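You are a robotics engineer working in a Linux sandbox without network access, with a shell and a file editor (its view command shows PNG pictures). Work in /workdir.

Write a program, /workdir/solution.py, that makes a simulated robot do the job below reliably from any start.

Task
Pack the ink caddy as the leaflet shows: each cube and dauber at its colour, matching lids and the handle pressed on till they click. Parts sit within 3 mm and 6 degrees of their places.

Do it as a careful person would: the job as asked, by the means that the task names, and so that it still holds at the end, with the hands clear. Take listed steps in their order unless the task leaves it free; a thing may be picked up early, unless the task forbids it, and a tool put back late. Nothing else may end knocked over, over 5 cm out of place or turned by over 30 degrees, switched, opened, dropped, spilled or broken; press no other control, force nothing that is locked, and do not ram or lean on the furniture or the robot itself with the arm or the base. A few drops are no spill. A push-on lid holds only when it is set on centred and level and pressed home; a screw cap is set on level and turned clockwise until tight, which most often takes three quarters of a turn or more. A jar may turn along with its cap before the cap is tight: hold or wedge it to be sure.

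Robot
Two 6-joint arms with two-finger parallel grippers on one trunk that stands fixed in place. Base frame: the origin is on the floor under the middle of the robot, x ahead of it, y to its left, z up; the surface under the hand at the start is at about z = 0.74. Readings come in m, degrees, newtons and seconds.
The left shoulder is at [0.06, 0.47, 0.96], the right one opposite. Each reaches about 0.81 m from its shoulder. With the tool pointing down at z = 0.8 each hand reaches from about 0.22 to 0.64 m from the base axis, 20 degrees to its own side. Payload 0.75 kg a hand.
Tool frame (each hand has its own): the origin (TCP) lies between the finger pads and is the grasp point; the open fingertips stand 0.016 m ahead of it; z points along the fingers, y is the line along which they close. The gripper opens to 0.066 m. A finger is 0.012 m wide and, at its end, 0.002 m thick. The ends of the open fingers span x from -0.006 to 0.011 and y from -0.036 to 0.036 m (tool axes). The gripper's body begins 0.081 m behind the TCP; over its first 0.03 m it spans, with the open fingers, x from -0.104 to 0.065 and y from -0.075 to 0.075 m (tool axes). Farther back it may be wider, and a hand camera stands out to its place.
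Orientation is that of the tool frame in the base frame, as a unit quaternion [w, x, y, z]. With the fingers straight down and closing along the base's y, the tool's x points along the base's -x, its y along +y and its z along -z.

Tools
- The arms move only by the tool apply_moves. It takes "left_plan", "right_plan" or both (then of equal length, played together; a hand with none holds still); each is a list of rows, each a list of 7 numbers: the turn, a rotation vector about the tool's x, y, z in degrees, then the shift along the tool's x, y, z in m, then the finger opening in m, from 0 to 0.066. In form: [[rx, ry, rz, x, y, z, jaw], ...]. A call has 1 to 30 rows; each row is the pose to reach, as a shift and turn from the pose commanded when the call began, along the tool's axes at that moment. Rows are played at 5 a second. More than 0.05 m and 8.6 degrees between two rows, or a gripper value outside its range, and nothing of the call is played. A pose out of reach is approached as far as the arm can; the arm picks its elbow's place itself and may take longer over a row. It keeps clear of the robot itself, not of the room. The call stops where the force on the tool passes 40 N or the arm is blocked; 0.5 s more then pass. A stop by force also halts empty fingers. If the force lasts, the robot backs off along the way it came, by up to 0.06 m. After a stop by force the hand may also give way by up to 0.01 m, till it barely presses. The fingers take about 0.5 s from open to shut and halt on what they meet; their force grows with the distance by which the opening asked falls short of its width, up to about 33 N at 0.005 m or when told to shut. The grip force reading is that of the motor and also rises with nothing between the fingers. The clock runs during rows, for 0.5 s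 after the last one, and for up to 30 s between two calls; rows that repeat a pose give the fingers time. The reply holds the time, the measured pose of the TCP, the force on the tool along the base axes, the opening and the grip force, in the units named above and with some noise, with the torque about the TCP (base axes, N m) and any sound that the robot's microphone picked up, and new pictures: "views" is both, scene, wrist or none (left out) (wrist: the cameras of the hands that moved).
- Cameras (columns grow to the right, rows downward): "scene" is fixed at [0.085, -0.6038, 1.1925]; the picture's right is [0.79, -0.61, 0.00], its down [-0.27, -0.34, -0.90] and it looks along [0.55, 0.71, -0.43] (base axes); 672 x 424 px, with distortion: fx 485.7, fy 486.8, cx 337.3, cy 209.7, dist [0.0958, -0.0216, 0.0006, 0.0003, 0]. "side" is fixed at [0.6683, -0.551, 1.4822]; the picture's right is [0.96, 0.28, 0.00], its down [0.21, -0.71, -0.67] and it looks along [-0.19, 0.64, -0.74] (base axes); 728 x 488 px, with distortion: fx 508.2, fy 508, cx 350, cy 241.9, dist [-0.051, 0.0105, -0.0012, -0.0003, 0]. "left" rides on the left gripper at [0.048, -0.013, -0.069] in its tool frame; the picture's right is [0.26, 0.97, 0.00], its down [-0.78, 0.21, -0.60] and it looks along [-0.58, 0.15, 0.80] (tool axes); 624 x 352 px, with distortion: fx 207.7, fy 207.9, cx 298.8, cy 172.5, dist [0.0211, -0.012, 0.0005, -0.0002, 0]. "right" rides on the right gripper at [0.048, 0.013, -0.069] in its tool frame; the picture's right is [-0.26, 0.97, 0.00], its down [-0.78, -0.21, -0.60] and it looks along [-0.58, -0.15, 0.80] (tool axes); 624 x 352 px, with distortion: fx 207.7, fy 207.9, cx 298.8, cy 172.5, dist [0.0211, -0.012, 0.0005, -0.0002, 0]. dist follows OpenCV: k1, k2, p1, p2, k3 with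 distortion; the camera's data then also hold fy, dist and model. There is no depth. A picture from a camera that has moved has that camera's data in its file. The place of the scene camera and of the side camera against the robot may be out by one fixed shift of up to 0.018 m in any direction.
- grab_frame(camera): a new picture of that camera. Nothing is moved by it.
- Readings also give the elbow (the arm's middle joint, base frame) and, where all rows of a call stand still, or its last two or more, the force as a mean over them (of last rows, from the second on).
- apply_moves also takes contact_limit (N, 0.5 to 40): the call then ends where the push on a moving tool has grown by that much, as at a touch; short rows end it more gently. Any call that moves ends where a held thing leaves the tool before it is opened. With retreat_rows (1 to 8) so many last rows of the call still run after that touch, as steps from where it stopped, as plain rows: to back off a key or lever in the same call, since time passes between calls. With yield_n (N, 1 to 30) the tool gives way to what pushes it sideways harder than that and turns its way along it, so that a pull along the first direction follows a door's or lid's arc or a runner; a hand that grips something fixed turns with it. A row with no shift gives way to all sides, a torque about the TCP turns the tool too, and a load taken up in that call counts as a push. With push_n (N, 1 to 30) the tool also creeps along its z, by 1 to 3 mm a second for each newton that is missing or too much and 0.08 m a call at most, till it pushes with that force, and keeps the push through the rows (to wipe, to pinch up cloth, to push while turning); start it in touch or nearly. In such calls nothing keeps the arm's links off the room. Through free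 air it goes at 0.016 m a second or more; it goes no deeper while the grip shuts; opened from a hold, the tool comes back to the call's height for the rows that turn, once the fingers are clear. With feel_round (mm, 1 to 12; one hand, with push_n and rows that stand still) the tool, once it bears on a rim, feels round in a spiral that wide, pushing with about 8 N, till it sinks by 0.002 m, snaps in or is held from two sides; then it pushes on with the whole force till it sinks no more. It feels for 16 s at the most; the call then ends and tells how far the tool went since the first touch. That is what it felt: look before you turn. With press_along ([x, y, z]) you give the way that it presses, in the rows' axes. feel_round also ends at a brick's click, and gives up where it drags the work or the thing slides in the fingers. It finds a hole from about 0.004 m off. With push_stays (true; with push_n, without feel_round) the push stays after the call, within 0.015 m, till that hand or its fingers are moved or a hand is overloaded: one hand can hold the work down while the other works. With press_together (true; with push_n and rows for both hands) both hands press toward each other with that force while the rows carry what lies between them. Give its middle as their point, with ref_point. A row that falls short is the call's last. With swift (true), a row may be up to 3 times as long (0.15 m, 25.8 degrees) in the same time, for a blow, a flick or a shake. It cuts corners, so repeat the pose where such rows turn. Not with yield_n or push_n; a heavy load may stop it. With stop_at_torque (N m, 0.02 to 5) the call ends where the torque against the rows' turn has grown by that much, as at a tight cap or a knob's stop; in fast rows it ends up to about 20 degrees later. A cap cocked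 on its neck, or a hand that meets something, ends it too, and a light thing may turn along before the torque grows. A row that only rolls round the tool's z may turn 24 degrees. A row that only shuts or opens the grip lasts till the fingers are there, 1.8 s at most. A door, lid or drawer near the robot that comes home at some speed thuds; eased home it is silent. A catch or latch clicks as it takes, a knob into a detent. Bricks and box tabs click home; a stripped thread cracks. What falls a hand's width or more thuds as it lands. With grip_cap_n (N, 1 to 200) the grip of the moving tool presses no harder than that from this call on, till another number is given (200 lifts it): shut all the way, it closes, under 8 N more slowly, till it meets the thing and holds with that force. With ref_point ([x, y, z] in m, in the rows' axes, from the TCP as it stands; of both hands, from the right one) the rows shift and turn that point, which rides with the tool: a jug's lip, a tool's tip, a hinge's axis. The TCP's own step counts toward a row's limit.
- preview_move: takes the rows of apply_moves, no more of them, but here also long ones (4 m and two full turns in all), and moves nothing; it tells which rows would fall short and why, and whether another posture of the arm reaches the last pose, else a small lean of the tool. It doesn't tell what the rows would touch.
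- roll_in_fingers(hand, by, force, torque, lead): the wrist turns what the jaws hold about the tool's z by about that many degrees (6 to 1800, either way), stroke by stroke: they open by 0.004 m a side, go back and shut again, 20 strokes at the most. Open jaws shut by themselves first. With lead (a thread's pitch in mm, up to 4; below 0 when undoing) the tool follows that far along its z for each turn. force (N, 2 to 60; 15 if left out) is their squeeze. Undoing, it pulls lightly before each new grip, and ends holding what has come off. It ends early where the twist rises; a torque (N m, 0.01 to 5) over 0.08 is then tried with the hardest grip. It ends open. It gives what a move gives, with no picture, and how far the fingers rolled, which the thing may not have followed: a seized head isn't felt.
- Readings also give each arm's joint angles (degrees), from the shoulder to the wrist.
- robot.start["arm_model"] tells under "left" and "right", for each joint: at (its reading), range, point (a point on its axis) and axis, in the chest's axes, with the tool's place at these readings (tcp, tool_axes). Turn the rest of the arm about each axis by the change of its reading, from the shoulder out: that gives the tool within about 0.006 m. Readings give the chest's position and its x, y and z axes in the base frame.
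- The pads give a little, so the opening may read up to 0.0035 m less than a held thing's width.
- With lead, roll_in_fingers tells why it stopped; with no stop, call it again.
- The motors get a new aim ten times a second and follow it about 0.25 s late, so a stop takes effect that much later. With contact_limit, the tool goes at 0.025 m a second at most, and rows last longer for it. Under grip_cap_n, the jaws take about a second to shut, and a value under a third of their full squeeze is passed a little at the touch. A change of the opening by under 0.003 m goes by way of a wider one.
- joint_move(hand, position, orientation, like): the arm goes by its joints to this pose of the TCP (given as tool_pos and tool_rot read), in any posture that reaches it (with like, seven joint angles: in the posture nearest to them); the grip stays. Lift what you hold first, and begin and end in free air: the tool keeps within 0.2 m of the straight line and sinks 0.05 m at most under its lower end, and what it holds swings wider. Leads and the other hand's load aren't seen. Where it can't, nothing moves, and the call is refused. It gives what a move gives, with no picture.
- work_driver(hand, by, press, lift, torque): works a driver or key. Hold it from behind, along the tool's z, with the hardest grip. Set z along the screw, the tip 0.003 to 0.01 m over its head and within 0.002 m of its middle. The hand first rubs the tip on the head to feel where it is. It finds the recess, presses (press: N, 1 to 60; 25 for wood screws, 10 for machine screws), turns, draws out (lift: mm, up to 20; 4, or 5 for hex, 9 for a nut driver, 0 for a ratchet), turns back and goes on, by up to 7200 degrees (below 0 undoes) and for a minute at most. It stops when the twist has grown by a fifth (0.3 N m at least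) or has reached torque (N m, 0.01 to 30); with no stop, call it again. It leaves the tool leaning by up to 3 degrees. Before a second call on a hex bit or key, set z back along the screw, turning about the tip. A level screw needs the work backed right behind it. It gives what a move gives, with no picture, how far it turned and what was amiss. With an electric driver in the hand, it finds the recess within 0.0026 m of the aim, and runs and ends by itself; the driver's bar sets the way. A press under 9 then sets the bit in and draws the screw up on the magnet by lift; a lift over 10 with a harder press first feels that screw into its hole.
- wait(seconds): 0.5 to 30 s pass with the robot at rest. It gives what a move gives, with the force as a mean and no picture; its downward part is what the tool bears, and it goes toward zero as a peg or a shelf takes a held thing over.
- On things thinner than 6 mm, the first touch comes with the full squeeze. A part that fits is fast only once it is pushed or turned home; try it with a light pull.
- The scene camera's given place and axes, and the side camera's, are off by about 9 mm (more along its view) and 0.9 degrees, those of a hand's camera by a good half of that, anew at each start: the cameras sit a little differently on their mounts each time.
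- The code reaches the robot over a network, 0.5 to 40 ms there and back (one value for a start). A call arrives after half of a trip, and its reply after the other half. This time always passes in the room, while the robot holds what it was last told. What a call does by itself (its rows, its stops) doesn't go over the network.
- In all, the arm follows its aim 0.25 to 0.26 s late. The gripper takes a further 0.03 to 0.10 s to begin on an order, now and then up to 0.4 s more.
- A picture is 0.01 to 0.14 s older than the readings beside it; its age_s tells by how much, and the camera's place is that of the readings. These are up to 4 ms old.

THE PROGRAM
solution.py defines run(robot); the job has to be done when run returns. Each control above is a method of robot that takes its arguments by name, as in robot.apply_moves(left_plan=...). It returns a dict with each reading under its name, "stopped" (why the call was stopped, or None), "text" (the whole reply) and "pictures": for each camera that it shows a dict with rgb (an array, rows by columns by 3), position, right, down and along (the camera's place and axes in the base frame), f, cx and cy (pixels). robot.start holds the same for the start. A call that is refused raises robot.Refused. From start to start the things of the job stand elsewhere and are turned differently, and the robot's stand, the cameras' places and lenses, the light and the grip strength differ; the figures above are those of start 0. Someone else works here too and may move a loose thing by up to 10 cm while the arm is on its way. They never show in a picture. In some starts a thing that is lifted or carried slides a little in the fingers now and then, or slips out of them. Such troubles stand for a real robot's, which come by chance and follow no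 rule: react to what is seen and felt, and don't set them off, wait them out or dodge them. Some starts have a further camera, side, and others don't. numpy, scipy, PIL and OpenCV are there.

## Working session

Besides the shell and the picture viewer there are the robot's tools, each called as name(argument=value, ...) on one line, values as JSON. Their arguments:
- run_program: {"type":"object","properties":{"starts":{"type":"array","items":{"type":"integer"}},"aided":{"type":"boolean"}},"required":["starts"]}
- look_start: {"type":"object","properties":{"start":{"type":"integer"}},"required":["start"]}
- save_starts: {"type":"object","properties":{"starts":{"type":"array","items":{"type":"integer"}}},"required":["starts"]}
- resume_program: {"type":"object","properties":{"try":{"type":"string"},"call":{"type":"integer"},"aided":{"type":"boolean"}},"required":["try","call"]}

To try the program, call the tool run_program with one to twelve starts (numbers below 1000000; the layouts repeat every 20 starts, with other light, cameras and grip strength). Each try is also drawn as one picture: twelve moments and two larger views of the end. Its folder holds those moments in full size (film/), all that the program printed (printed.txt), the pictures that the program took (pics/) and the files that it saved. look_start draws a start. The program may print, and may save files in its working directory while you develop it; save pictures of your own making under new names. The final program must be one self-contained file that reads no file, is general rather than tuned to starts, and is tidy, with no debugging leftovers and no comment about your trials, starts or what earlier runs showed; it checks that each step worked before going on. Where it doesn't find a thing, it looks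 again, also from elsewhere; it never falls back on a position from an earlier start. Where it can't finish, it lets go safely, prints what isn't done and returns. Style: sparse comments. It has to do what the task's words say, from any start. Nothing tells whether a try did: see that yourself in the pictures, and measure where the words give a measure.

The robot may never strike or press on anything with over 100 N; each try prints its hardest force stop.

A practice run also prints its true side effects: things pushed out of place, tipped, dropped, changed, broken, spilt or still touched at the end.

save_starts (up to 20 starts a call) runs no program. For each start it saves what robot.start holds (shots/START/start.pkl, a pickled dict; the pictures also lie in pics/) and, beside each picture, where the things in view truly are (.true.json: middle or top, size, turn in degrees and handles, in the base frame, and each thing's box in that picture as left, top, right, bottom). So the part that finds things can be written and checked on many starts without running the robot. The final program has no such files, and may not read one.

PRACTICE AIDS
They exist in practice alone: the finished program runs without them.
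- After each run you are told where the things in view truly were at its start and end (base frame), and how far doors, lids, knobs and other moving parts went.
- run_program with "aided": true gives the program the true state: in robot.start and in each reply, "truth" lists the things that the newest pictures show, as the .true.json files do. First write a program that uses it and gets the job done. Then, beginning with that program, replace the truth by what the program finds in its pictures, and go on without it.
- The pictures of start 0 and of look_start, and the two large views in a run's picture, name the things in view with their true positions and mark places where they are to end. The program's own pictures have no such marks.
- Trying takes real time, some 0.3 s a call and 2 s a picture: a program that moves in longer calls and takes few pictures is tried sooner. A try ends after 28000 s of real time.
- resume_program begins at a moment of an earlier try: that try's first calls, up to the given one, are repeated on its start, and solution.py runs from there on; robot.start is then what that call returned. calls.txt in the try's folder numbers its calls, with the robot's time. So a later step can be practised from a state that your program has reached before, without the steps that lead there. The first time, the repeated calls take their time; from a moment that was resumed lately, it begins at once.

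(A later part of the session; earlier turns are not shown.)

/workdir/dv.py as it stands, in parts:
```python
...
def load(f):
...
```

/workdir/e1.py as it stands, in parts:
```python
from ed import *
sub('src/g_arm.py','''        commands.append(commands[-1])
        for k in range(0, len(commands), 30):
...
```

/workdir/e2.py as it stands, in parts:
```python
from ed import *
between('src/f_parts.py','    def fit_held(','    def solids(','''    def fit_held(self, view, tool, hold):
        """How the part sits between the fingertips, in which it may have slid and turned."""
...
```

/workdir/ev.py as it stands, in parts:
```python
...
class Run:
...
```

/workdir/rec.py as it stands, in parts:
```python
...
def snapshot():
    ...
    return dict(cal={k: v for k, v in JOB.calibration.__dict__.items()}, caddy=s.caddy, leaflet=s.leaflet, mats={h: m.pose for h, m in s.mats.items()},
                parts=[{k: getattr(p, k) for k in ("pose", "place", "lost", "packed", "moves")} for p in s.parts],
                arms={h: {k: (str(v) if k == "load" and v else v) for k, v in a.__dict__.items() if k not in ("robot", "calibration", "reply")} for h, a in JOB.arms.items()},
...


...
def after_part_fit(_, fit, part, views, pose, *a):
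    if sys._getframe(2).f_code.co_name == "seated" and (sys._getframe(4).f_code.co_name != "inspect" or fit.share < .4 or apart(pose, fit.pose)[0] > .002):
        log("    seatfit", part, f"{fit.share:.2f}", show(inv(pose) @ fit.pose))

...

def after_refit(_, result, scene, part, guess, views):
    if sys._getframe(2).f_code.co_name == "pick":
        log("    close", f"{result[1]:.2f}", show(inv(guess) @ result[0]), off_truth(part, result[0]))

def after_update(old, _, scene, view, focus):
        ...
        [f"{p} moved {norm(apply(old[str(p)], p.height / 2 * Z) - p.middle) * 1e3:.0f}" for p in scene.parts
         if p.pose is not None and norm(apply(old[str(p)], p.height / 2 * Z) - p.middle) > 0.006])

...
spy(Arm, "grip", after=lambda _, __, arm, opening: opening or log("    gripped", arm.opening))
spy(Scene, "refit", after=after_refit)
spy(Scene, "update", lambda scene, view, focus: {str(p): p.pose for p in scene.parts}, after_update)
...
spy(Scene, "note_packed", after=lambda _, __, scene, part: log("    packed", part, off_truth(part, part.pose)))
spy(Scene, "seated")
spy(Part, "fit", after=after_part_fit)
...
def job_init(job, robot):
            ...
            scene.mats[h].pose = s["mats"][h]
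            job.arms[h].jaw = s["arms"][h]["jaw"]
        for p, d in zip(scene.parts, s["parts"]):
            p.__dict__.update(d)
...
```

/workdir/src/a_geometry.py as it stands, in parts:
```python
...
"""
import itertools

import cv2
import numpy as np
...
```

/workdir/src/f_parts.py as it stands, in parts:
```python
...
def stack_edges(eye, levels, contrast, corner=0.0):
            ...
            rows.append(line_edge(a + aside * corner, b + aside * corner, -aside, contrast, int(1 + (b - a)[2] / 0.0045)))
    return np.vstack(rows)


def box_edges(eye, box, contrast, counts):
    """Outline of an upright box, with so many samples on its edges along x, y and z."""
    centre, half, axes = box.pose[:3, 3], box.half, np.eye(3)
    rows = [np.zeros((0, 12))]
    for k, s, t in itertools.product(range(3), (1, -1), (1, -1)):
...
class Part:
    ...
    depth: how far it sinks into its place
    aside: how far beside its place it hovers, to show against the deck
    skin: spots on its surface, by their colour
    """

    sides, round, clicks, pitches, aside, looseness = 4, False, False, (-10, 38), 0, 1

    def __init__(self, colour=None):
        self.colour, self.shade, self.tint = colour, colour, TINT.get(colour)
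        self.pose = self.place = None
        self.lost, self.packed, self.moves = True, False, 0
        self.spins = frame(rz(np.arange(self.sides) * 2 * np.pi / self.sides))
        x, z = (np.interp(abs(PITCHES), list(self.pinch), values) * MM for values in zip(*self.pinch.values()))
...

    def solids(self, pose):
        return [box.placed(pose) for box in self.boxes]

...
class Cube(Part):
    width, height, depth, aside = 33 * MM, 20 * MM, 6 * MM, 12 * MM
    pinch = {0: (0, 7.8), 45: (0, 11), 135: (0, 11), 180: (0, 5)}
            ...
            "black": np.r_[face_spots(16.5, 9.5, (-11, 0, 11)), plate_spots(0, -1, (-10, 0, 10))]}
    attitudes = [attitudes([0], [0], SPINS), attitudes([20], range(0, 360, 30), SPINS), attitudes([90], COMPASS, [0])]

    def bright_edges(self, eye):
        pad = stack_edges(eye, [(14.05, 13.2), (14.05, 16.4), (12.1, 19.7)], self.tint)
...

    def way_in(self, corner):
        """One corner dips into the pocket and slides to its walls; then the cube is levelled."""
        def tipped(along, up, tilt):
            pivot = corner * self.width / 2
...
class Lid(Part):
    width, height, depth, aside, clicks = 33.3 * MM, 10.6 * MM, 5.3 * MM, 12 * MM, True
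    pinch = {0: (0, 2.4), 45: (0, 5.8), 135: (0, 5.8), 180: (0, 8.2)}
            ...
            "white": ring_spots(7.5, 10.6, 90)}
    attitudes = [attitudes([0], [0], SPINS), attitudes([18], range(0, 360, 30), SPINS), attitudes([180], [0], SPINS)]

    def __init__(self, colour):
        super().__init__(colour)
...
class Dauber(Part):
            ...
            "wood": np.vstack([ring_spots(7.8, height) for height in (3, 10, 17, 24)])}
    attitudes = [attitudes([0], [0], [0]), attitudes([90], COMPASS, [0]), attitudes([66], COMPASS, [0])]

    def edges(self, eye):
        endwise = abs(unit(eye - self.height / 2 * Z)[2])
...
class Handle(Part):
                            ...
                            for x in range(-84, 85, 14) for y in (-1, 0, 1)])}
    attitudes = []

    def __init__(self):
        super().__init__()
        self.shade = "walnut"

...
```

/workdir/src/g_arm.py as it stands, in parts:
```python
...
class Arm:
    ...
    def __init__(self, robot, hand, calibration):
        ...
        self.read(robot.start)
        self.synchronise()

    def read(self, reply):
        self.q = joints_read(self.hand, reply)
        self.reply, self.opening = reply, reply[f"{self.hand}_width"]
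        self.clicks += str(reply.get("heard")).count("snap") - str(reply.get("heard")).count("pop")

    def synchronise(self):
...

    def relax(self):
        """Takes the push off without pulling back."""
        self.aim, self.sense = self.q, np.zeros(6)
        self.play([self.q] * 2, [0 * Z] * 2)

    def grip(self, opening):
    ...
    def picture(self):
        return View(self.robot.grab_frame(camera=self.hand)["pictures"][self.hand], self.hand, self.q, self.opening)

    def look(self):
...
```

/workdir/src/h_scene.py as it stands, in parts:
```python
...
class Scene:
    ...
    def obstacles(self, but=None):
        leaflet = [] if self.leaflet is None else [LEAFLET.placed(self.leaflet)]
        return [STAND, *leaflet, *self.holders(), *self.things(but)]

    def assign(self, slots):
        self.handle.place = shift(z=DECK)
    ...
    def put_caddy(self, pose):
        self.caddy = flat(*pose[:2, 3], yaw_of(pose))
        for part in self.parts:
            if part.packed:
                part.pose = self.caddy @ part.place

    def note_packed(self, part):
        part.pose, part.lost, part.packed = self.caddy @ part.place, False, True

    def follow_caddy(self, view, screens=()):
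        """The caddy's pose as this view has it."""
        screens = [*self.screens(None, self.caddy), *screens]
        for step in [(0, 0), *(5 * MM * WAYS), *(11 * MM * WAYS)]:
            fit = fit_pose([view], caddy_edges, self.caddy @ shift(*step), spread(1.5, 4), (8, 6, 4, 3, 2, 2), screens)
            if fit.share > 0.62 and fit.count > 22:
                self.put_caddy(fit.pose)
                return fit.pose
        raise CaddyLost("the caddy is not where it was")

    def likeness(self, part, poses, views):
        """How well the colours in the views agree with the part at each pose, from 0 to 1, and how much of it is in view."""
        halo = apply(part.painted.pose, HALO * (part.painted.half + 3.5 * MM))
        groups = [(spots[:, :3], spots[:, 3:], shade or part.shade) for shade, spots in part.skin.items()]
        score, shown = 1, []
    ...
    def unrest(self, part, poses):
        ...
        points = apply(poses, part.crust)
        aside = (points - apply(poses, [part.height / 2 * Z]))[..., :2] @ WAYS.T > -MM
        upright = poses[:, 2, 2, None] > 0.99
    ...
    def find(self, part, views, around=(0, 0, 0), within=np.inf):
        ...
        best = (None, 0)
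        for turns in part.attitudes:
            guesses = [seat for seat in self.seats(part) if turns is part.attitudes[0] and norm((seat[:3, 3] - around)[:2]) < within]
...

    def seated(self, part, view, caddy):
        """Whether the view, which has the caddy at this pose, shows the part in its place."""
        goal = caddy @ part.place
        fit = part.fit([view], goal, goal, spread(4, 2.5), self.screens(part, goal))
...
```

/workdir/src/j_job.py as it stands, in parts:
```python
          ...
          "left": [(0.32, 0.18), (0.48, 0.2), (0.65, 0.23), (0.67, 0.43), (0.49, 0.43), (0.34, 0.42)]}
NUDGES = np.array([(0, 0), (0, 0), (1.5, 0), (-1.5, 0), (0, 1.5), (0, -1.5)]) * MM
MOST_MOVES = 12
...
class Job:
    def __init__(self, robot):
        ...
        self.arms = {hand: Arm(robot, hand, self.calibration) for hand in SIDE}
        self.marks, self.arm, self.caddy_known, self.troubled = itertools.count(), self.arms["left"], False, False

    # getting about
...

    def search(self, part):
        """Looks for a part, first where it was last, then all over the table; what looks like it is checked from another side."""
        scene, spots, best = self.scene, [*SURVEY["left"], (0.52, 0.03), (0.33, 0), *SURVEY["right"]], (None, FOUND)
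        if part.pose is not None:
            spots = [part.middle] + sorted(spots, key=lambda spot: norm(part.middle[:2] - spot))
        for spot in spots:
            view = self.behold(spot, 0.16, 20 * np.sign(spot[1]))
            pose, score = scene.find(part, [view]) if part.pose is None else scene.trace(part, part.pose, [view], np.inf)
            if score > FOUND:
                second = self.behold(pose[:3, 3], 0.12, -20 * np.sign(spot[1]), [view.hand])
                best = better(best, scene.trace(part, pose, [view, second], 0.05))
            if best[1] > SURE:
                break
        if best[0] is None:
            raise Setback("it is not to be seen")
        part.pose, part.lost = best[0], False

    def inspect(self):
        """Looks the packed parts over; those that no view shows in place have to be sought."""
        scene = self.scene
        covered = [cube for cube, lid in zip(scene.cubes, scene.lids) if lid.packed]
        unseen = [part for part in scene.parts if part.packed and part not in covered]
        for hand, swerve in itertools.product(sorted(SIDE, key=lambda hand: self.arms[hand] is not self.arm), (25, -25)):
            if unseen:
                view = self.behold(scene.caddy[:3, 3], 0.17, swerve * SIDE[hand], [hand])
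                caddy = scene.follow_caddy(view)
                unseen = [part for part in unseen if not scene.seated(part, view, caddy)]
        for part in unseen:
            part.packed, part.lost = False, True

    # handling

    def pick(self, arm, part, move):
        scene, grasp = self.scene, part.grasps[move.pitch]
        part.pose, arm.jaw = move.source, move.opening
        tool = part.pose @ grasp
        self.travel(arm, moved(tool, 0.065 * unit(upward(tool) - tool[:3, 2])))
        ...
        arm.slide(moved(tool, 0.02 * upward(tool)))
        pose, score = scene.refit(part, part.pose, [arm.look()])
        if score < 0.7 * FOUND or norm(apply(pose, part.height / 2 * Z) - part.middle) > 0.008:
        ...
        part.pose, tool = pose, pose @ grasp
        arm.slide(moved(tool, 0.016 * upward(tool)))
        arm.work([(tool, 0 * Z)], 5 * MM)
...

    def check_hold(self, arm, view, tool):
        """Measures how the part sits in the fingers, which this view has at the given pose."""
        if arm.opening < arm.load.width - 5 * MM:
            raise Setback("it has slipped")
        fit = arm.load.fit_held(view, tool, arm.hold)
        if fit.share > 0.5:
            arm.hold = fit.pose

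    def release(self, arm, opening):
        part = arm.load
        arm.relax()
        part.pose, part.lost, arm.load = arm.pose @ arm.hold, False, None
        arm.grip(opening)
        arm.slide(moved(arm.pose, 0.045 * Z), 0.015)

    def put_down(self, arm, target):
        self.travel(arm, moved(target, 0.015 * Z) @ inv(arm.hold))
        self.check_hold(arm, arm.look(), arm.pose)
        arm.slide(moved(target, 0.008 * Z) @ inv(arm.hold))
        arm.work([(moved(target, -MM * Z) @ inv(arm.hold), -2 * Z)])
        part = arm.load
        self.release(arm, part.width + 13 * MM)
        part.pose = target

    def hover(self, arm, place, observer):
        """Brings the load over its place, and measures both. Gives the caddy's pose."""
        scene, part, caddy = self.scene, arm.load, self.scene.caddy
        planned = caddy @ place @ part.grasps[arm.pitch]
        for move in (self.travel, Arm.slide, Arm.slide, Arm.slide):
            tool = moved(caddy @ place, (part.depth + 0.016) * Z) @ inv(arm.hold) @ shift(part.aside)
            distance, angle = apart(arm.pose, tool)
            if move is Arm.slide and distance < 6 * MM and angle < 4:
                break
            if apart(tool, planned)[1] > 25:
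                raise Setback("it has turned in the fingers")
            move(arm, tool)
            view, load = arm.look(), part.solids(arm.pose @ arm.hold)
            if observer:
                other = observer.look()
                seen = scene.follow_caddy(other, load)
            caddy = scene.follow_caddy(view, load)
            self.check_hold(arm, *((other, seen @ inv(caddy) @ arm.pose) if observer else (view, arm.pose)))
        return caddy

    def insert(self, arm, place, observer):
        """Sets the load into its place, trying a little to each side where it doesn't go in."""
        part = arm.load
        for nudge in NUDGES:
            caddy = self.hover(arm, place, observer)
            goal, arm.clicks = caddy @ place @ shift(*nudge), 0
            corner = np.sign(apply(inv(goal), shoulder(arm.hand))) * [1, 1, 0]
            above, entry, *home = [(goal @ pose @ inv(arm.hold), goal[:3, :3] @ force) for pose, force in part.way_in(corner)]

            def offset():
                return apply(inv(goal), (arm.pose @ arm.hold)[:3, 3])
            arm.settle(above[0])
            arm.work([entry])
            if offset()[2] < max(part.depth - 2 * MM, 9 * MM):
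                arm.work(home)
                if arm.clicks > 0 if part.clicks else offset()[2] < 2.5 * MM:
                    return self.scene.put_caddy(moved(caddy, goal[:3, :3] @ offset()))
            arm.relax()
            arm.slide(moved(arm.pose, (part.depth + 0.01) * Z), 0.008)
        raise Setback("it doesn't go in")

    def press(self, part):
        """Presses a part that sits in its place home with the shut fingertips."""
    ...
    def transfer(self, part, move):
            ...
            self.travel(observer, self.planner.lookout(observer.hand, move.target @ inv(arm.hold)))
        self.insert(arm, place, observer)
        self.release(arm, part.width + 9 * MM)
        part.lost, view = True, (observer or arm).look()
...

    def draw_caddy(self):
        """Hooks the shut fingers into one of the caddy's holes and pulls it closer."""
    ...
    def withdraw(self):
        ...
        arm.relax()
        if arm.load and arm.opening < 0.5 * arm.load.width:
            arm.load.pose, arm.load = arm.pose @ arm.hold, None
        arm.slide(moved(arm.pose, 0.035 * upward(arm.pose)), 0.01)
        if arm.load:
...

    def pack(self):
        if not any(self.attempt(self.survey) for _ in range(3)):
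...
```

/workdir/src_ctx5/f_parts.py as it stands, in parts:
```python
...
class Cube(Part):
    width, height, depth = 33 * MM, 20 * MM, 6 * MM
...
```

View /workdir/start0/pics/000_side.png

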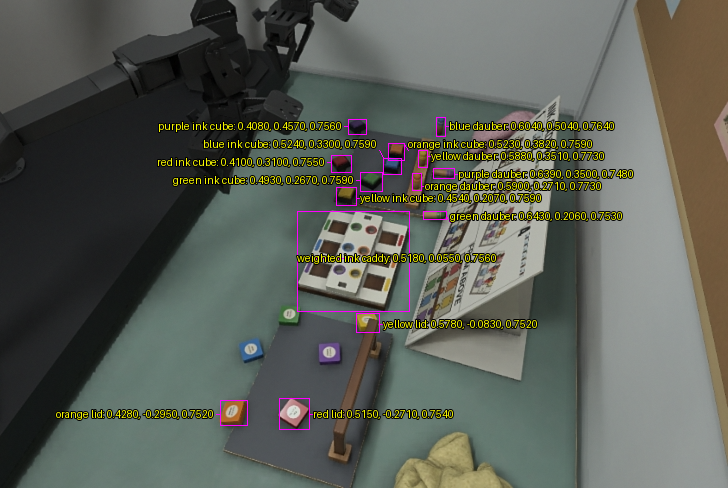

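```bash
cd /workdir && grep -h HEARD runs/024*/log.txt | sed 's/^ *[0-9]* *[0-9.]* *[0-9]* *//' | sort | uniq -c; grep -n -B6 -A10 "left the\|leaves\|slip" runs/024_start25/log.txt | head -90 | cut -c1-200
```

```text
      1 HEARD None STOP stopped in row 9 (left hand): the held thing left the tool; the commanded pose is now the measured one
      2 HEARD pop STOP None
     48 HEARD snap STOP None
74- 117  260.5    92 advance green cube 1 caddy [332.1   9. ]
75- 117  260.5    92   move green cube left pitch 7.5 open 46 from [502.9 156.3 759.3] tilt 0 lean 7 PACK lean 7
76- 119  264.6    93     update  [0.1 0.6 0.3][-0.   0.1 -0.2] err [-5.9  2.9  0.6] tilt 0/0 []
77- 121  267.2    93     close 0.89 [-0.3 -0.1 -0.2][ 0.  -0.  -0.4] err [-6.1  2.9  0.4] tilt 0/0
78- 123  270.1    93     work miss [-0.6 -0.5  0.3] [0.7, -1.8, 2.2]
79- 124  271.8    93     gripped 0.0319
80: 127  278.9    94   SETBACK green cube, it has slipped
81: 131  288.9    96   SETBACK green cube, it has slipped
82: 135  296.5    98   SETBACK green cube, it has slipped
83: 139  304.2   100   SETBACK green cube, it has slipped
84: 143  311.9   102   SETBACK blue cube, it has slipped
85: 147  319.6   104   SETBACK blue cube, it has slipped
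86: 151  327.2   106   SETBACK blue cube, it has slipped
87: 155  335.1   108   SETBACK blue cube, it has slipped
88: 159  342.8   111   SETBACK purple cube, it has slipped
89: 163  350.4   113   SETBACK purple cube, it has slipped
90: 167  358.1   115   SETBACK purple cube, it has slipped
91: 171  365.8   117   SETBACK purple cube, it has slipped
92: 175  373.6   119   SETBACK green cube, it has slipped
93: 179  381.5   121   SETBACK green cube, it has slipped
94: 183  389.2   123   SETBACK green cube, it has slipped
95: 187  397.0   126   SETBACK green cube, it has slipped
96: 191  404.6   128   SETBACK blue cube, it has slipped
97: 195  412.6   130   SETBACK blue cube, it has slipped
98: 199  420.6   133   SETBACK blue cube, it has slipped
99: 203  428.4   135   SETBACK blue cube, it has slipped
100: 207  436.3   137   SETBACK purple cube, it has slipped
101: 211  444.1   139   SETBACK purple cube, it has slipped
102: 215  451.9   142   SETBACK purple cube, it has slipped
103: 219  459.8   144   SETBACK purple cube, it has slipped
104: 223  467.6   146   SETBACK green cube, it has slipped
105: 227  475.4   148   SETBACK green cube, it has slipped
106: 231  483.1   150   SETBACK green cube, it has slipped
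107: 235  490.9   153   SETBACK green cube, it has slipped
108: 239  498.8   155   SETBACK blue cube, it has slipped
109: 243  506.5   157   SETBACK blue cube, it has slipped
110: 246  513.8   159    HEARD None STOP stopped in row 9 (left hand): the held thing left the tool; the commanded pose is now the measured one
111: 247  514.6   159   SETBACK blue cube, the left arm was stopped: stopped in row 9 (left hand): the held thing left the tool; the commanded pose is now the measured one
112- 249  517.7   159 advance blue cube 12 caddy [331.8   9. ]
113- 249  517.7   159   move blue cube left pitch 7.5 open 46 from [527.  283.1 759.8] tilt 0 lean 7 PACK lean 7
114- 251  521.4   161     update  [ 0.2 -0.  -0.3][0.  0.  0.3] err [-6.8  3.1  0.5] tilt 0/0 []
115- 253  524.6   161     close 0.91 [-0.1  0.3  0. ][ 0.  -0.1  0.2] err [-6.9  3.4  0.5] tilt 0/0
116- 255  527.2   161     work miss [0.7 0.1 0.5] [0.3, -0.1, 1.7]
117- 256  528.4   161     gripped 0.0319
118- 259  536.3   161     held 0.64 [0.3 0.1 0.4][-0.1  1.9  0.4]
119- 260  537.9   161     settled [ 0.2 -0.3  0.5]
120- 261  539.7   162     work [-0.2  0.7  2.5][-4.6 -5.1  0. ] [1.3, -3.3, 6.2]
121- 262  542.9   162     work [-0.8  2.  -0.3][0.3 0.1 0. ] [-2.2, 5.7, 11.4]
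```

```bash
cd /workdir && grep -h SETBACK runs/024*/log.txt | sed 's/^ *[0-9]* *[0-9.]* *[0-9]* *//; s/red \|green \|blue \|purple \|orange \|yellow //' | sort | uniq -c; grep -B8 -A8 "pop" runs/024*/log.txt | cut -c1-170 | head -80; cat y12.py
```

```text
      1 SETBACK Not packed: cube, red lid, orange lid, yellow lid, green lid, blue lid, purple lid, red dauber, orange dauber, yellow dauber, green dauber, blue dauber, purple dauber, handle
      2 SETBACK The caddy is packed.
     30 SETBACK cube, it has slipped
      1 SETBACK cube, it isn't firmly in its place
      1 SETBACK cube, the left arm was stopped: stopped in row 9 (left hand): the held thing left the tool; the commanded pose is now the measured one
     30 SETBACK dauber, it is not to be seen
      5 SETBACK dauber, it isn't firmly in its place
      5 SETBACK dauber, the fingers don't get round it
      5 SETBACK dauber, things are not as they were last seen
      1 SETBACK elf.search(part)
      2 SETBACK ents)
      2 SETBACK handle, it isn't firmly in its place
      1 SETBACK hold(spot, 0.16, 20 * np.sign(spot[1]))
      1 SETBACK lid, it doesn't go in
      1 SETBACK lid, it isn't firmly in its place
      2 SETBACK lid, the caddy is not where it was
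      1 SETBACK lid, things are not as they were last seen
      1 SETBACK y", line 1851, in pack
runs/024_start20/log.txt- 222  450.4   110     work miss [-0.7 -1.1 -1.7] [-2.1, -1.3, 1.5]
runs/024_start20/log.txt- 223  452.0   110     gripped 0.0322
runs/024_start20/log.txt- 226  458.4   110     fit follow_caddy 0.80 50 [ 0.3 -2.9  1.1][ 0.1 -0.  -0. ]
runs/024_start20/log.txt- 226  458.4   111     held 0.85 [-0.5 -0.  -0.4][ 0.9 -0.8 -0.8]
runs/024_start20/log.txt- 230  462.6   111     settled [ 0.2 -0.4  0.2]
runs/024_start20/log.txt- 231  464.6   111     work [0.4 0.4 1. ][ 0.3 -0.2  0.1] [-1.5, -3.8, 5.6]
runs/024_start20/log.txt- 232  466.2   111    HEARD snap STOP None
runs/024_start20/log.txt- 232  466.2   111     work [0.4 0.6 0.3][-0.  -0.1  0.3] [-1.7, -3.6, 18.6]
runs/024_start20/log.txt: 233  467.4   111    HEARD pop STOP None
runs/024_start20/log.txt- 236  470.2   111     fit follow_caddy 0.89 26 [0.6 0.4 0.7][-0.2  0.3 -0.2]
runs/024_start20/log.txt- 236  470.2   111     seatfit yellow lid 0.93 [0.7 0.1 1.3][ 0.5 -0.4  0.2]
runs/024_start20/log.txt- 236  470.2   111   SETBACK yellow lid, it isn't firmly in its place
runs/024_start20/log.txt- 238  473.6   111 advance yellow lid 2 caddy [326.6  28.6]
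runs/024_start20/log.txt- 242  481.2   112   found yellow lid [383.5 -25.7 775.5] err [4.5 0.3 0.5] tilt 0/0
runs/024_start20/log.txt- 242  481.2   112   press yellow lid
runs/024_start20/log.txt- 246  487.6   113     settled [ 0.  -0.5 -0.2]
runs/024_start20/log.txt- 247  490.1   113    HEARD snap STOP None
--
runs/024_start23/log.txt- 219  437.7   102     close 0.96 [ 0.1  0.2 -0.2][-0.1  0.1  0.1] err [ 0.8 -5.3  1.1] tilt 0/0
runs/024_start23/log.txt- 221  440.3   102     work miss [-2.  -1.2 -2.3] [-2.3, -2.3, 2.3]
runs/024_start23/log.txt- 222  441.4   102     gripped 0.0321
runs/024_start23/log.txt- 226  451.8   102     held 0.93 [-0.2 -0.1 -0.4][ 0.3  0.2 -0.1]
runs/024_start23/log.txt- 227  453.4   102     settled [ 0.4  0.  -0.9]
runs/024_start23/log.txt- 228  455.3   102     work [-0.2  1.1  1. ][-0.1 -0.   0.1] [0.6, -0.7, 9.8]
runs/024_start23/log.txt- 229  456.9   102    HEARD snap STOP None
runs/024_start23/log.txt- 229  456.9   102     work [-0.5  1.1 -0.2][ 0.  -0.2  0.3] [3.7, 8.0, 19.2]
runs/024_start23/log.txt: 230  458.0   102    HEARD pop STOP None
runs/024_start23/log.txt- 231  459.1   102    HEARD snap STOP None
runs/024_start23/log.txt- 233  460.9   103     seatfit yellow lid 0.96 [-0.9 -0.4 -0.2][ 0.7 -1.4 -0.5]
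runs/024_start23/log.txt- 233  460.9   103     packed yellow lid err [ 3.4 -2.2  0.7] tilt 0/0
runs/024_start23/log.txt- 233  460.9   103 advance green lid 1 caddy [331.   17.9]
runs/024_start23/log.txt- 233  460.9   103   move green lid right pitch 22.5 open 46 from [ 465.2 -120.4  755.7] tilt 0 lean 23 PACK lean 23
runs/024_start23/log.txt- 235  465.9   103     update  [ 0.8  1.5 -0.3][-0.   0.  -0.4]  []
runs/024_start23/log.txt- 237  467.6   103     close 0.74 [ 0.4  0.2 -0.3][-0.   0.1 -0.2] 
runs/024_start23/log.txt- 239  470.5   103     work miss [-0.3  1.  -0.1] [1.6, 1.8, 2.5]
from ev import *
items=pickle.load(open('bench/held.pkl','rb')); sc=Scene(); rng=np.random.default_rng(0); res={}; t=time.time()
for f,c,n,v,hold in items:
    if not n.endswith(tuple(sys.argv[1].split(','))): continue
    v.rgb,v.free=np.float32(v.rgb),np.float32(v.free); p=part_of(sc,n)
    odd=(f,n) in(('22','green dauber'),('25','green cube'))
    for k in range(1 if odd else 3):
        s,a=[(0,0),(rng.uniform(3,9),rng.normal()*3),(rng.uniform(-3,6),rng.uniform(-20,20))][k]
        start=shift(*TIP)@frame(ry(rad(-a)))@shift(*-(TIP-s*MM*unit(v.tool[2,:3]*[1,0,1])))@hold
        fit=p.fit_held(v,v.tool,start); d=v.tool[:3,:3]@(fit.pose-hold)[:3,3]*1e3; ang=apart(fit.pose,hold)[1]
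        if odd: print('odd',f,c,n,round(fit.share,2),d,round(ang)); continue
        bad=norm(d[:2])>2.5 or abs(d[2])>3.5
        res.setdefault((n.split()[1],k),[]).append((fit.share,norm(d[:2]),abs(d[2]),ang,bad))
        if bad and len(sys.argv)>2: print(f,c,n,k,round(fit.share,2),d,round(ang))
for k,x in res.items():
    x=np.array(x); print(k,len(x),'share',np.percentile(x[:,0],(0,5,50)),'lat',np.percentile(x[:,1],(50,90)),'z',np.percentile(x[:,2],(50,90)),'ang',np.percentile(x[:,3],(50,90)),'bad',x[:,4].sum())
print(time.time()-t)
```

```bash
cd /workdir && cp -r src src_ctx7 && cat > p1.py <<'EOF'
from ed import *
# ---- arm: sounds, slip-outs, partial relax
sub('src/g_arm.py','''        self.clicks += str(reply.get("heard")).count("snap") - str(reply.get("heard")).count("pop")
''','''        self.listen(reply)

    def listen(self, reply):
        self.clicks += str(reply.get("heard")).count("snap") - str(reply.get("heard")).count("pop")
''')
sub('src/g_arm.py','''            self.synchronise()
            raise Setback(f"the {self.hand} arm was stopped: {stopped}")
''','''            self.synchronise()
        if self.load and self.opening < 0.5 * self.load.width:
            self.load.pose, self.load = self.pose @ self.hold, None
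            raise Setback("it has slipped out of the fingers")
        if stopped:
            raise Setback(f"the {self.hand} arm was stopped: {stopped}")
''')
sub('src/g_arm.py','''    def relax(self):
        """Takes the push off without pulling back."""
        self.aim, self.sense = self.q, np.zeros(6)
        self.play([self.q] * 2, [0 * Z] * 2)
''','''    def relax(self, force=0 * Z):
        """Takes the push off, or down to this force, without pulling back."""
        self.aim, self.sense = self.q, np.zeros(6)
        self.play([self.q] * 2, [force] * 2)
''')
sub('src/g_arm.py','''        return View(self.robot.grab_frame(camera=self.hand)["pictures"][self.hand], self.hand, self.q, self.opening)
''','''        reply = self.robot.grab_frame(camera=self.hand)
        self.listen(reply)
        return View(reply["pictures"][self.hand], self.hand, self.q, self.opening)
''')
# ---- parts
sub('src/f_parts.py','''    aside: how far beside its place it hovers, to show against the deck
    skin: spots on its surface, by their colour
    """

    sides, round, clicks, pitches, aside, looseness = 4, False, False, (-10, 38), 0, 1
''','''    skin: spots on its surface, by their colour
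    attitudes: how it may lie, in groups; mishaps: how else, once it has been handled
    """

    sides, round, clicks, pitches, looseness = 4, False, False, (-10, 38), 1
    attitudes = mishaps = []
''')
sub('src/f_parts.py','''        self.lost, self.packed, self.moves = True, False, 0
''','''        self.lost, self.packed, self.handled, self.moves = True, False, False, 0
''')
sub('src/f_parts.py','''    def solids(self, pose):
''','''    def aside(self, caddy, tool):
        """How far beside its place it hovers, to show against the caddy's white."""
        return 12 * MM * tool[:3, 0]

    def solids(self, pose):
''')
sub('src/f_parts.py','width, height, depth, aside = 33 * MM, 20 * MM, 6 * MM, 12 * MM','width, height, depth = 33 * MM, 20 * MM, 6 * MM')
sub('src/f_parts.py','''attitudes([20], range(0, 360, 30), SPINS), attitudes([90], COMPASS, [0])]
''','''attitudes([20], range(0, 360, 30), SPINS), attitudes([90], COMPASS, [0])]
    mishaps = [attitudes([45], range(0, 360, 30), SPINS), attitudes([180], [0], SPINS)]
''')
sub('src/f_parts.py','width, height, depth, aside, clicks = 33.3 * MM, 10.6 * MM, 5.3 * MM, 12 * MM, True','width, height, depth, clicks = 33.3 * MM, 10.6 * MM, 5.3 * MM, True')
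sub('src/f_parts.py','''attitudes([18], range(0, 360, 30), SPINS), attitudes([180], [0], SPINS)]
''','''attitudes([18], range(0, 360, 30), SPINS), attitudes([180], [0], SPINS)]
    mishaps = [attitudes([45], range(0, 360, 30), SPINS), attitudes([90], COMPASS, [0]), attitudes([155], range(0, 360, 30), SPINS)]
''')
sub('src/f_parts.py','''attitudes([66], COMPASS, [0])]
''','''attitudes([66], COMPASS, [0])]
    mishaps = [attitudes([20, 45], range(0, 360, 30), [0]), attitudes([115], COMPASS, [0])]
''')
sub('src/f_parts.py','''    def way_in(self, corner):
        return [(shift(z=16 * MM), 0 * Z), (shift(z=7 * MM), 0 * Z), (shift(), -3 * Z)]
''','''    def aside(self, caddy, tool):
        return (-24 if self.place[0, 3] > 0 else 24) * MM * caddy[:3, 0]

    def way_in(self, corner):
        return [(shift(z=16 * MM), 0 * Z), (shift(z=7 * MM), 0 * Z), (shift(), -3 * Z)]
''')
sub('src/f_parts.py','''    attitudes = []

    def __init__(self):
''','''
    def __init__(self):
''')
sub('src/f_parts.py','''        return np.vstack(rows)

    def way_in(self, corner):
        return [(shift(z=16 * MM), 0 * Z), (shift(z=10 * MM)''','''        return np.vstack(rows)

    def aside(self, caddy, tool):
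        return np.zeros(3)

    def way_in(self, corner):
        return [(shift(z=16 * MM), 0 * Z), (shift(z=10 * MM)''')
# ---- scene
sub('src/h_scene.py','@ WAYS.T > -MM','@ WAYS.T > -4 * MM')
sub('src/h_scene.py','for turns in part.attitudes:','for turns in part.attitudes + part.mishaps * part.handled:')
between('src/h_scene.py','''        for part in self.parts:
            if not (part is focus or part.packed or part.lost)''',None,'''        for part in self.parts:
            distance = 0.1 if part.lost else norm(part.middle - spot)
            if not (part is focus or part.packed) and distance < 0.18:
                near = distance < 0.09 and self.shown(part, part.pose, view)
                pose, score = self.trace(part, part.pose, [view], 0.05) if near else self.find(part, [view], spot, 0.08)
                if score > SURE:
                    part.pose, part.lost = pose, False

    def seated(self, part, view):
        """Whether the view shows the part in its place; None where that is hidden."""
        goal, eye, spots = self.follow_caddy(view) @ part.place, view.pose[:3, 3], part.skin[None]
        screens, points = self.screens(part, goal), apply(goal, spots[:, :3])
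        facing = np.maximum((unit(eye - points) * (spots[:, 3:] @ goal[:3, :3].T)).sum(1) - 0.15, 0)
        weights = facing * view.shows(points) * ~np.any([box.hides(points, eye, -MM) for box in screens], 0)
        if weights.sum() <= 0.5 * facing.sum():
            return None
        fit = part.fit([view], goal, goal, spread(2.5, 2), screens)
        colour = np.average(sample(view.shade(part.shade), view.project(points)), weights=weights)
        distance, angle = apart(goal, part.like(fit.pose, goal))
        return bool(fit.share * colour > 0.34 and distance < 3 * MM and angle < 4)
''')
EOF
python p1.py && grep -n "seated\|follow_caddy" src/*.py
```

```text
src/h_scene.py:64:    def follow_caddy(self, view, screens=()):
src/h_scene.py:215:    def seated(self, part, view):
src/h_scene.py:217:        goal, eye, spots = self.follow_caddy(view) @ part.place, view.pose[:3, 3], part.skin[None]
src/j_job.py:152:                caddy = scene.follow_caddy(view)
src/j_job.py:153:                unseen = [part for part in unseen if not scene.seated(part, view, caddy)]
src/j_job.py:226:                seen = scene.follow_caddy(other, load)
src/j_job.py:227:            caddy = scene.follow_caddy(view, load)
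src/j_job.py:262:        caddy = self.scene.follow_caddy(arm.look())
src/j_job.py:281:        if not scene.seated(part, view, scene.follow_caddy(view)) or part.clicks and arm.clicks < 1:
src/j_job.py:292:            if scene.seated(part, view, scene.follow_caddy(view)):
src/j_job.py:314:        caddy = scene.follow_caddy(arm.look())
```

```bash
cd /workdir && cat > p2.py <<'EOF'
from ed import *
sub('src/h_scene.py','''    def seated(self, part, view):
        """Whether the view shows the part in its place; None where that is hidden."""
        goal, eye, spots = self.follow_caddy(view) @ part.place,''','''    def seated(self, part, view, caddy):
        """Whether the view, which has the caddy at this pose, shows the part in its place; None where that is hidden."""
        goal, eye, spots = caddy @ part.place,''')
sub('src/a_geometry.py','import itertools\n','import itertools\nfrom contextlib import suppress\n')
J='src/j_job.py'
sub(J,'''NUDGES =''','''OUTSKIRTS = [(0.52, 0.03), (0.33, 0), (0.76, 0.36), (0.6, 0.55), (0.42, 0.56), (0.68, -0.26), (0.5, -0.52), (0.34, -0.52)]
NUDGES =''')
sub(J,'''        self.marks, self.arm, self.caddy_known, self.troubled = itertools.count(), self.arms["left"], False, False
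''','''        self.marks, self.random = itertools.count(), np.random.default_rng(0)
        self.arm, self.caddy_known, self.troubled = self.arms["left"], False, False

    @property
    def clicks(self):
        """How many parts have been heard to click on and not to come off."""
        return sum(arm.clicks for arm in self.arms.values())

    @property
    def latched(self):
        return [part for part in self.scene.parts if part.packed and part.clicks]
''')
between(J,'''    def search(self, part):''','''    # handling''','''    def search(self, part):
        """Looks for a part, from where it was last or the like of it lie outward; what is seen is checked from another side."""
        scene, best = self.scene, (None, FOUND)
        start = scene.mats["right" if part.clicks else "left"].pose[:2, 3] if part.pose is None else part.middle[:2]
        for spot in sorted([start, *SURVEY["left"], *SURVEY["right"], *OUTSKIRTS], key=lambda spot: norm(start - spot)):
            swerve = self.random.uniform(10, 35) * self.random.choice((1, -1))
            view = self.behold(spot + self.random.uniform(-0.02, 0.02, 2), 0.16, swerve)
            pose, score = scene.find(part, [view]) if part.pose is None else scene.trace(part, part.pose, [view], np.inf)
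            if score > 0.7 * FOUND:
                second = self.behold(pose[:3, 3], 0.12, -swerve, [view.hand])
                best = better(best, scene.trace(part, pose, [view, second], 0.05))
            if best[1] > SURE:
                break
        if best[0] is None:
            raise Setback("it is not to be seen")
        part.pose, part.lost = best[0], False

    def inspect(self):
        """Presses home what was heard to come off, and looks the packed parts over; those out of place have to be sought."""
        scene = self.scene
        for part in reversed(self.latched):
            if self.clicks < len(self.latched):
                self.press(part)
        covered = [cube for cube, lid in zip(scene.cubes, scene.lids) if lid.packed]
        verdicts = {part: [] for part in scene.parts if part.packed and part not in covered}
        for hand, swerve in itertools.product(sorted(SIDE, key=lambda hand: self.arms[hand] is not self.arm), (25, -25)):
            if verdicts:
                view = self.behold(scene.caddy[:3, 3], 0.17, swerve * SIDE[hand], [hand])
                caddy = scene.follow_caddy(view)
                verdicts = {part: [*earlier, verdict] for part, earlier in verdicts.items()
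                            if not (verdict := scene.seated(part, view, caddy))}
        for part in verdicts:
            if False in verdicts[part]:
                part.packed, part.lost = False, True

''')
between(J,'''        pose, score = scene.refit(part, part.pose, [arm.look()])''','''        arm.slide(moved(tool, 0.016 * upward(tool)))''','''        pose, score = scene.trace(part, part.pose, [arm.look()], 0.025)
        distance, angle = apart(pose, part.pose)
        if score < 0.7 * FOUND or distance > 0.012 or angle > 15:
            part.pose, part.lost = (pose, False) if score > FOUND else (part.pose, True)
            raise Setback("it is not as it seemed")
        part.pose, part.handled, tool = pose, True, pose @ grasp
''')
between(J,'''    def check_hold(self''','''    def hover(self''','''    def check_hold(self, arm, view, tool):
        """Measures how the part sits in the fingers, which this view has at the given pose. Gives how well that shows."""
        fit = arm.load.fit_held(view, tool, arm.hold)
        if fit.share > SURE:
            arm.hold = fit.pose
        return fit.share

    def release(self, arm, opening, force=0 * Z):
        part = arm.load
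        arm.relax(force)
        part.pose, arm.load = arm.pose @ arm.hold, None
        arm.grip(opening)
        arm.slide(moved(arm.pose, 0.045 * Z), 0.015)

    def put_down(self, arm, target):
        part = arm.load
        self.travel(arm, moved(target, 0.018 * Z) @ inv(arm.hold))
        self.check_hold(arm, arm.look(), arm.pose)
        with suppress(Setback):
            arm.slide(moved(target, 0.01 * Z) @ inv(arm.hold))
            arm.work([(moved(target, -MM * Z) @ inv(arm.hold), -2 * Z)])
        if arm.load:
            self.release(arm, part.width + 13 * MM)
            part.pose, part.lost = target, False

''')
between(J,'''    def hover(self''','''    def press(self''','''    def hover(self, arm, place, observer):
        """Brings the load over its place, and measures both. Gives the caddy's pose."""
        scene, part, caddy, plain = self.scene, arm.load, self.scene.caddy, 0
        planned = caddy @ place @ part.grasps[arm.pitch]
        for move in (self.travel, Arm.slide, Arm.slide, Arm.slide):
            tool = caddy @ place @ inv(arm.hold)
            tool = moved(tool, (part.depth + 0.016) * Z + part.aside(caddy, tool))
            distance, angle = apart(arm.pose, tool)
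            if plain > SURE and distance < 6 * MM and angle < 4:
                break
            if apart(tool, planned)[1] > 25:
                raise Setback("it has turned in the fingers")
            move(arm, tool if plain > SURE or move is not Arm.slide else moved(tool, 0.012 * Z + self.random.uniform(-8, 8, 3) * MM))
            view, load = arm.look(), part.solids(arm.pose @ arm.hold)
            if observer:
                other = observer.look()
                seen = scene.follow_caddy(other, load)
            caddy = scene.follow_caddy(view, load)
            plain = self.check_hold(arm, *((other, seen @ inv(caddy) @ arm.pose) if observer else (view, arm.pose)))
        if plain < SURE - 0.08 * part.moves:
            raise Setback("it doesn't sit in the fingers as it should")
        return caddy

    def insert(self, arm, place, observer):
        """Sets the load into its place, trying a little to each side where it doesn't go in."""
        part, clicks, mute = arm.load, self.clicks, 0
        for nudge in NUDGES:
            caddy = self.hover(arm, place, observer)
            goal = caddy @ place @ shift(*nudge)
            corner = np.sign(apply(inv(goal), shoulder(arm.hand))) * [1, 1, 0]
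            above, entry, *home = [(goal @ pose @ inv(arm.hold), goal[:3, :3] @ force) for pose, force in part.way_in(corner)]

            def offset():
                return apply(inv(goal), (arm.pose @ arm.hold)[:3, 3])
            arm.settle(above[0])
            arm.work([entry])
            if offset()[2] < max(part.depth - 2 * MM, 9 * MM):
                arm.work(home)
                mute += offset()[2] < 2.5 * MM
                if self.clicks > clicks or mute > part.clicks:
                    return self.scene.put_caddy(moved(caddy, goal[:3, :3] @ offset()))
            arm.relax()
            arm.slide(moved(arm.pose, (part.depth + 0.01) * Z), 0.008)
        raise Setback("it doesn't go in")

''')
between(J,'''        self.insert(arm, place, observer)
''','''    def draw_caddy''','''        clicks = self.clicks
        self.insert(arm, place, observer)
        self.release(arm, part.width + 9 * MM, -5 * Z * part.clicks)
        view = (observer or arm).look()
        with suppress(CaddyLost):
            if self.clicks - clicks >= part.clicks and scene.seated(part, view, scene.follow_caddy(view)):
                return scene.note_packed(part)
        if not self.confirm(part):
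            raise Setback("it isn't firmly in its place")

    def confirm(self, part):
        """Whether a part that lies about in its place is properly there; one that hasn't clicked is pressed home."""
        scene = self.scene
        if part.clicks and self.clicks <= len(self.latched):
            clicks = self.clicks
            self.press(part)
            if self.clicks <= clicks:
                return False
        for swerve in (20, -20, 50):
            view = self.behold(part.middle, 0.1 + part.height, swerve)
            if scene.seated(part, view, scene.follow_caddy(view)):
                scene.note_packed(part)
                break
        return part.packed

''')
sub(J,'''        if arm.load and arm.opening < 0.5 * arm.load.width:
            arm.load.pose, arm.load = arm.pose @ arm.hold, None
''','')
between(J,'''    def pack(self):''',None,'''    def work_through(self, step):
        """Whether all parts of a step got packed; one that gives trouble waits for the others."""
        while waiting := [part for part in step if not part.packed]:
            part = min(waiting, key=lambda part: part.moves // 4)
            if part.moves == MOST_MOVES:
                return False
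            part.moves += 1
            self.attempt(self.advance, part)
        return True

    def pack(self):
        """Does the leaflet's steps in their order, and after each puts right what an inspection finds."""
        if not any(self.attempt(self.survey) for _ in range(3)):
            return
        steps = []
        for step in self.scene.steps:
            steps.append(step)
            for _ in range(3):
                if not all(map(self.work_through, steps)):
                    return
                if self.attempt(self.inspect) and all(part.packed for part in itertools.chain(*steps)):
                    break

    def clear_hands(self):
        for arm in self.arms.values():
            self.park(arm)

    def finish(self):
        self.caddy_known = True
        for _ in range(4):
            if self.attempt(self.clear_hands):
                break


def run(robot):
    job = Job(robot)
    job.pack()
    job.finish()
    undone = [str(part) for part in job.scene.parts if not part.packed]
    print("Not packed: " + ", ".join(undone) if undone else "The caddy is packed.")
''')
EOF
python p2.py && sed -n '/def pick/,/def check_hold/p' src/j_job.py
```

```text
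    def pick(self, arm, part, move):
        scene, grasp = self.scene, part.grasps[move.pitch]
        part.pose, arm.jaw = move.source, move.opening
        tool = part.pose @ grasp
        self.travel(arm, moved(tool, 0.065 * unit(upward(tool) - tool[:3, 2])))
        scene.update(arm.look(), part)
        tool, (distance, angle) = part.pose @ grasp, apart(part.pose, move.source)
        blocked = gaps(scene.things(part), apply(tool[None], gripper(arm.jaw))).min() < 0
        if part.lost or distance > 0.012 or angle > 12 or blocked:
            raise Setback("things are not as they were last seen")
        arm.slide(moved(tool, 0.02 * upward(tool)))
        pose, score = scene.trace(part, part.pose, [arm.look()], 0.025)
        distance, angle = apart(pose, part.pose)
        if score < 0.7 * FOUND or distance > 0.012 or angle > 15:
            part.pose, part.lost = (pose, False) if score > FOUND else (part.pose, True)
            raise Setback("it is not as it seemed")
        part.pose, part.handled, tool = pose, True, pose @ grasp
        arm.slide(moved(tool, 0.016 * upward(tool)))
        arm.work([(tool, 0 * Z)], 5 * MM)
        if apart(arm.pose, moved(tool, -MM * Z))[0] > 4.5 * MM:
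            raise Setback("the fingers don't get round it")
        hold = centred(inv(arm.pose) @ part.pose)
        arm.grip(0)
        if not arm.holds(part):
            arm.grip(move.opening)
            part.lost = True
            raise Setback("the fingers don't hold it squarely")
        arm.load, arm.hold, arm.pitch, part.lost = part, hold, move.pitch, True
        arm.slide(moved(arm.pose, 0.025 * upward(tool)), 0.008)

    def check_hold(self, arm, view, tool):
```

```bash
cd /workdir && cat > p3.py <<'EOF'
from ed import *
J='src/j_job.py'
sub(J,'''        arm.load, arm.hold, arm.pitch, part.lost = part, hold, move.pitch, True
''','''        arm.load, arm.hold, arm.pitch = part, hold, move.pitch
        part.pose, part.lost = None, True
''')
sub('src/g_arm.py','''            self.load.pose, self.load = self.pose @ self.hold, None
''','''            self.load.pose, self.load = flat(*self.pose[:2, 3], yaw_of(self.pose @ self.hold)), None
''')
sub('src/h_scene.py','''        leaflet = [] if self.leaflet is None else [LEAFLET.placed(self.leaflet)]
        return [STAND, *leaflet, *self.holders(), *self.things(but)]
''','''        leaflet = [] if self.leaflet is None else [LEAFLET.placed(self.leaflet)]
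        parts = [box for part in self.parts if part.pose is not None and part is not but for box in part.solids(part.pose)]
        return [STAND, *leaflet, *self.holders(), *parts]
''')
sub('rec.py','''         if p.pose is not None and norm(''','''         if p.pose is not None and old[str(p)] is not None and norm(''')
sub('rec.py','''"lost", "packed", "moves")}''','''"lost", "packed", "moves", "handled")}''')
sub('rec.py','''            job.arms[h].jaw = s["arms"][h]["jaw"]
''','''            job.arms[h].jaw, job.arms[h].clicks = s["arms"][h]["jaw"], s["arms"][h]["clicks"]
''')
sub('rec.py','''    if sys._getframe(2).f_code.co_name == "pick":
        log("    close",''','''    if sys._getframe(2).f_code.co_name == "pick":
        log("    close",''')
sub('rec.py','spy(Scene, "refit", after=after_refit)','spy(Scene, "trace", after=after_refit)')
sub('rec.py','def after_refit(_, result, scene, part, guess, views):','def after_refit(_, result, scene, part, guess, views, within):')
sub('rec.py','spy(Scene, "seated")','''spy(Scene, "seated", after=lambda _, r, scene, part, view, caddy: r or log("    not seated", part, r))''')
sub('rec.py','''!= "inspect" or fit.share''','''not in ("inspect", "<dictcomp>") or fit.share''')
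EOF
python p3.py && cat > z1.py <<'EOF'
from ev import *
for folder in ['024_start20','024_start23']:
    r=Run(folder); e=next(e for e in r.events if e['kind']=='advance'); sc=r.scene(e['call']); pl=Planner(sc,r.cal(e))
    for spot in [*SURVEY['left'],*SURVEY['right'],*OUTSKIRTS]:
        out=[]
        for sw in (-35,-10,10,35):
            try:
                h,T=pl.vantage(np.array([spot[0]+.02,spot[1],TABLE+.01]),.16,sw); aim=T@shift(-.01,0,.16)
                out.append(f"{h[0]} short {norm(aim[:2,3]-spot-[.02,0])*100:.0f} lean {180-tilt_of(T):.0f}")
            except Setback: out.append('NONE')
        print(spot,out)
EOF
OMP_NUM_THREADS=1 python z1.py; python --version
```

```text
Python 3.13.15Traceback (most recent call last):
  File "/workdir/z1.py", line 1, in <module>
    from ev import *
  File "/workdir/ev.py", line 2, in <module>
    from dv import *
  File "/workdir/dv.py", line 2, in <module>
    exec(''.join(open(f).read() for f in sorted(glob.glob('/workdir/src/*.py'))))
    ~~~~^^^^^^^^^^^^^^^^^^^^^^^^^^^^^^^^^^^^^^^^^^^^^^^^^^^^^^^^^^^^^^^^^^^^^^^^^
  File "<string>", line 832, in <module>
  File "<string>", line 841, in Cube
TypeError: 'list' object is not callable
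```

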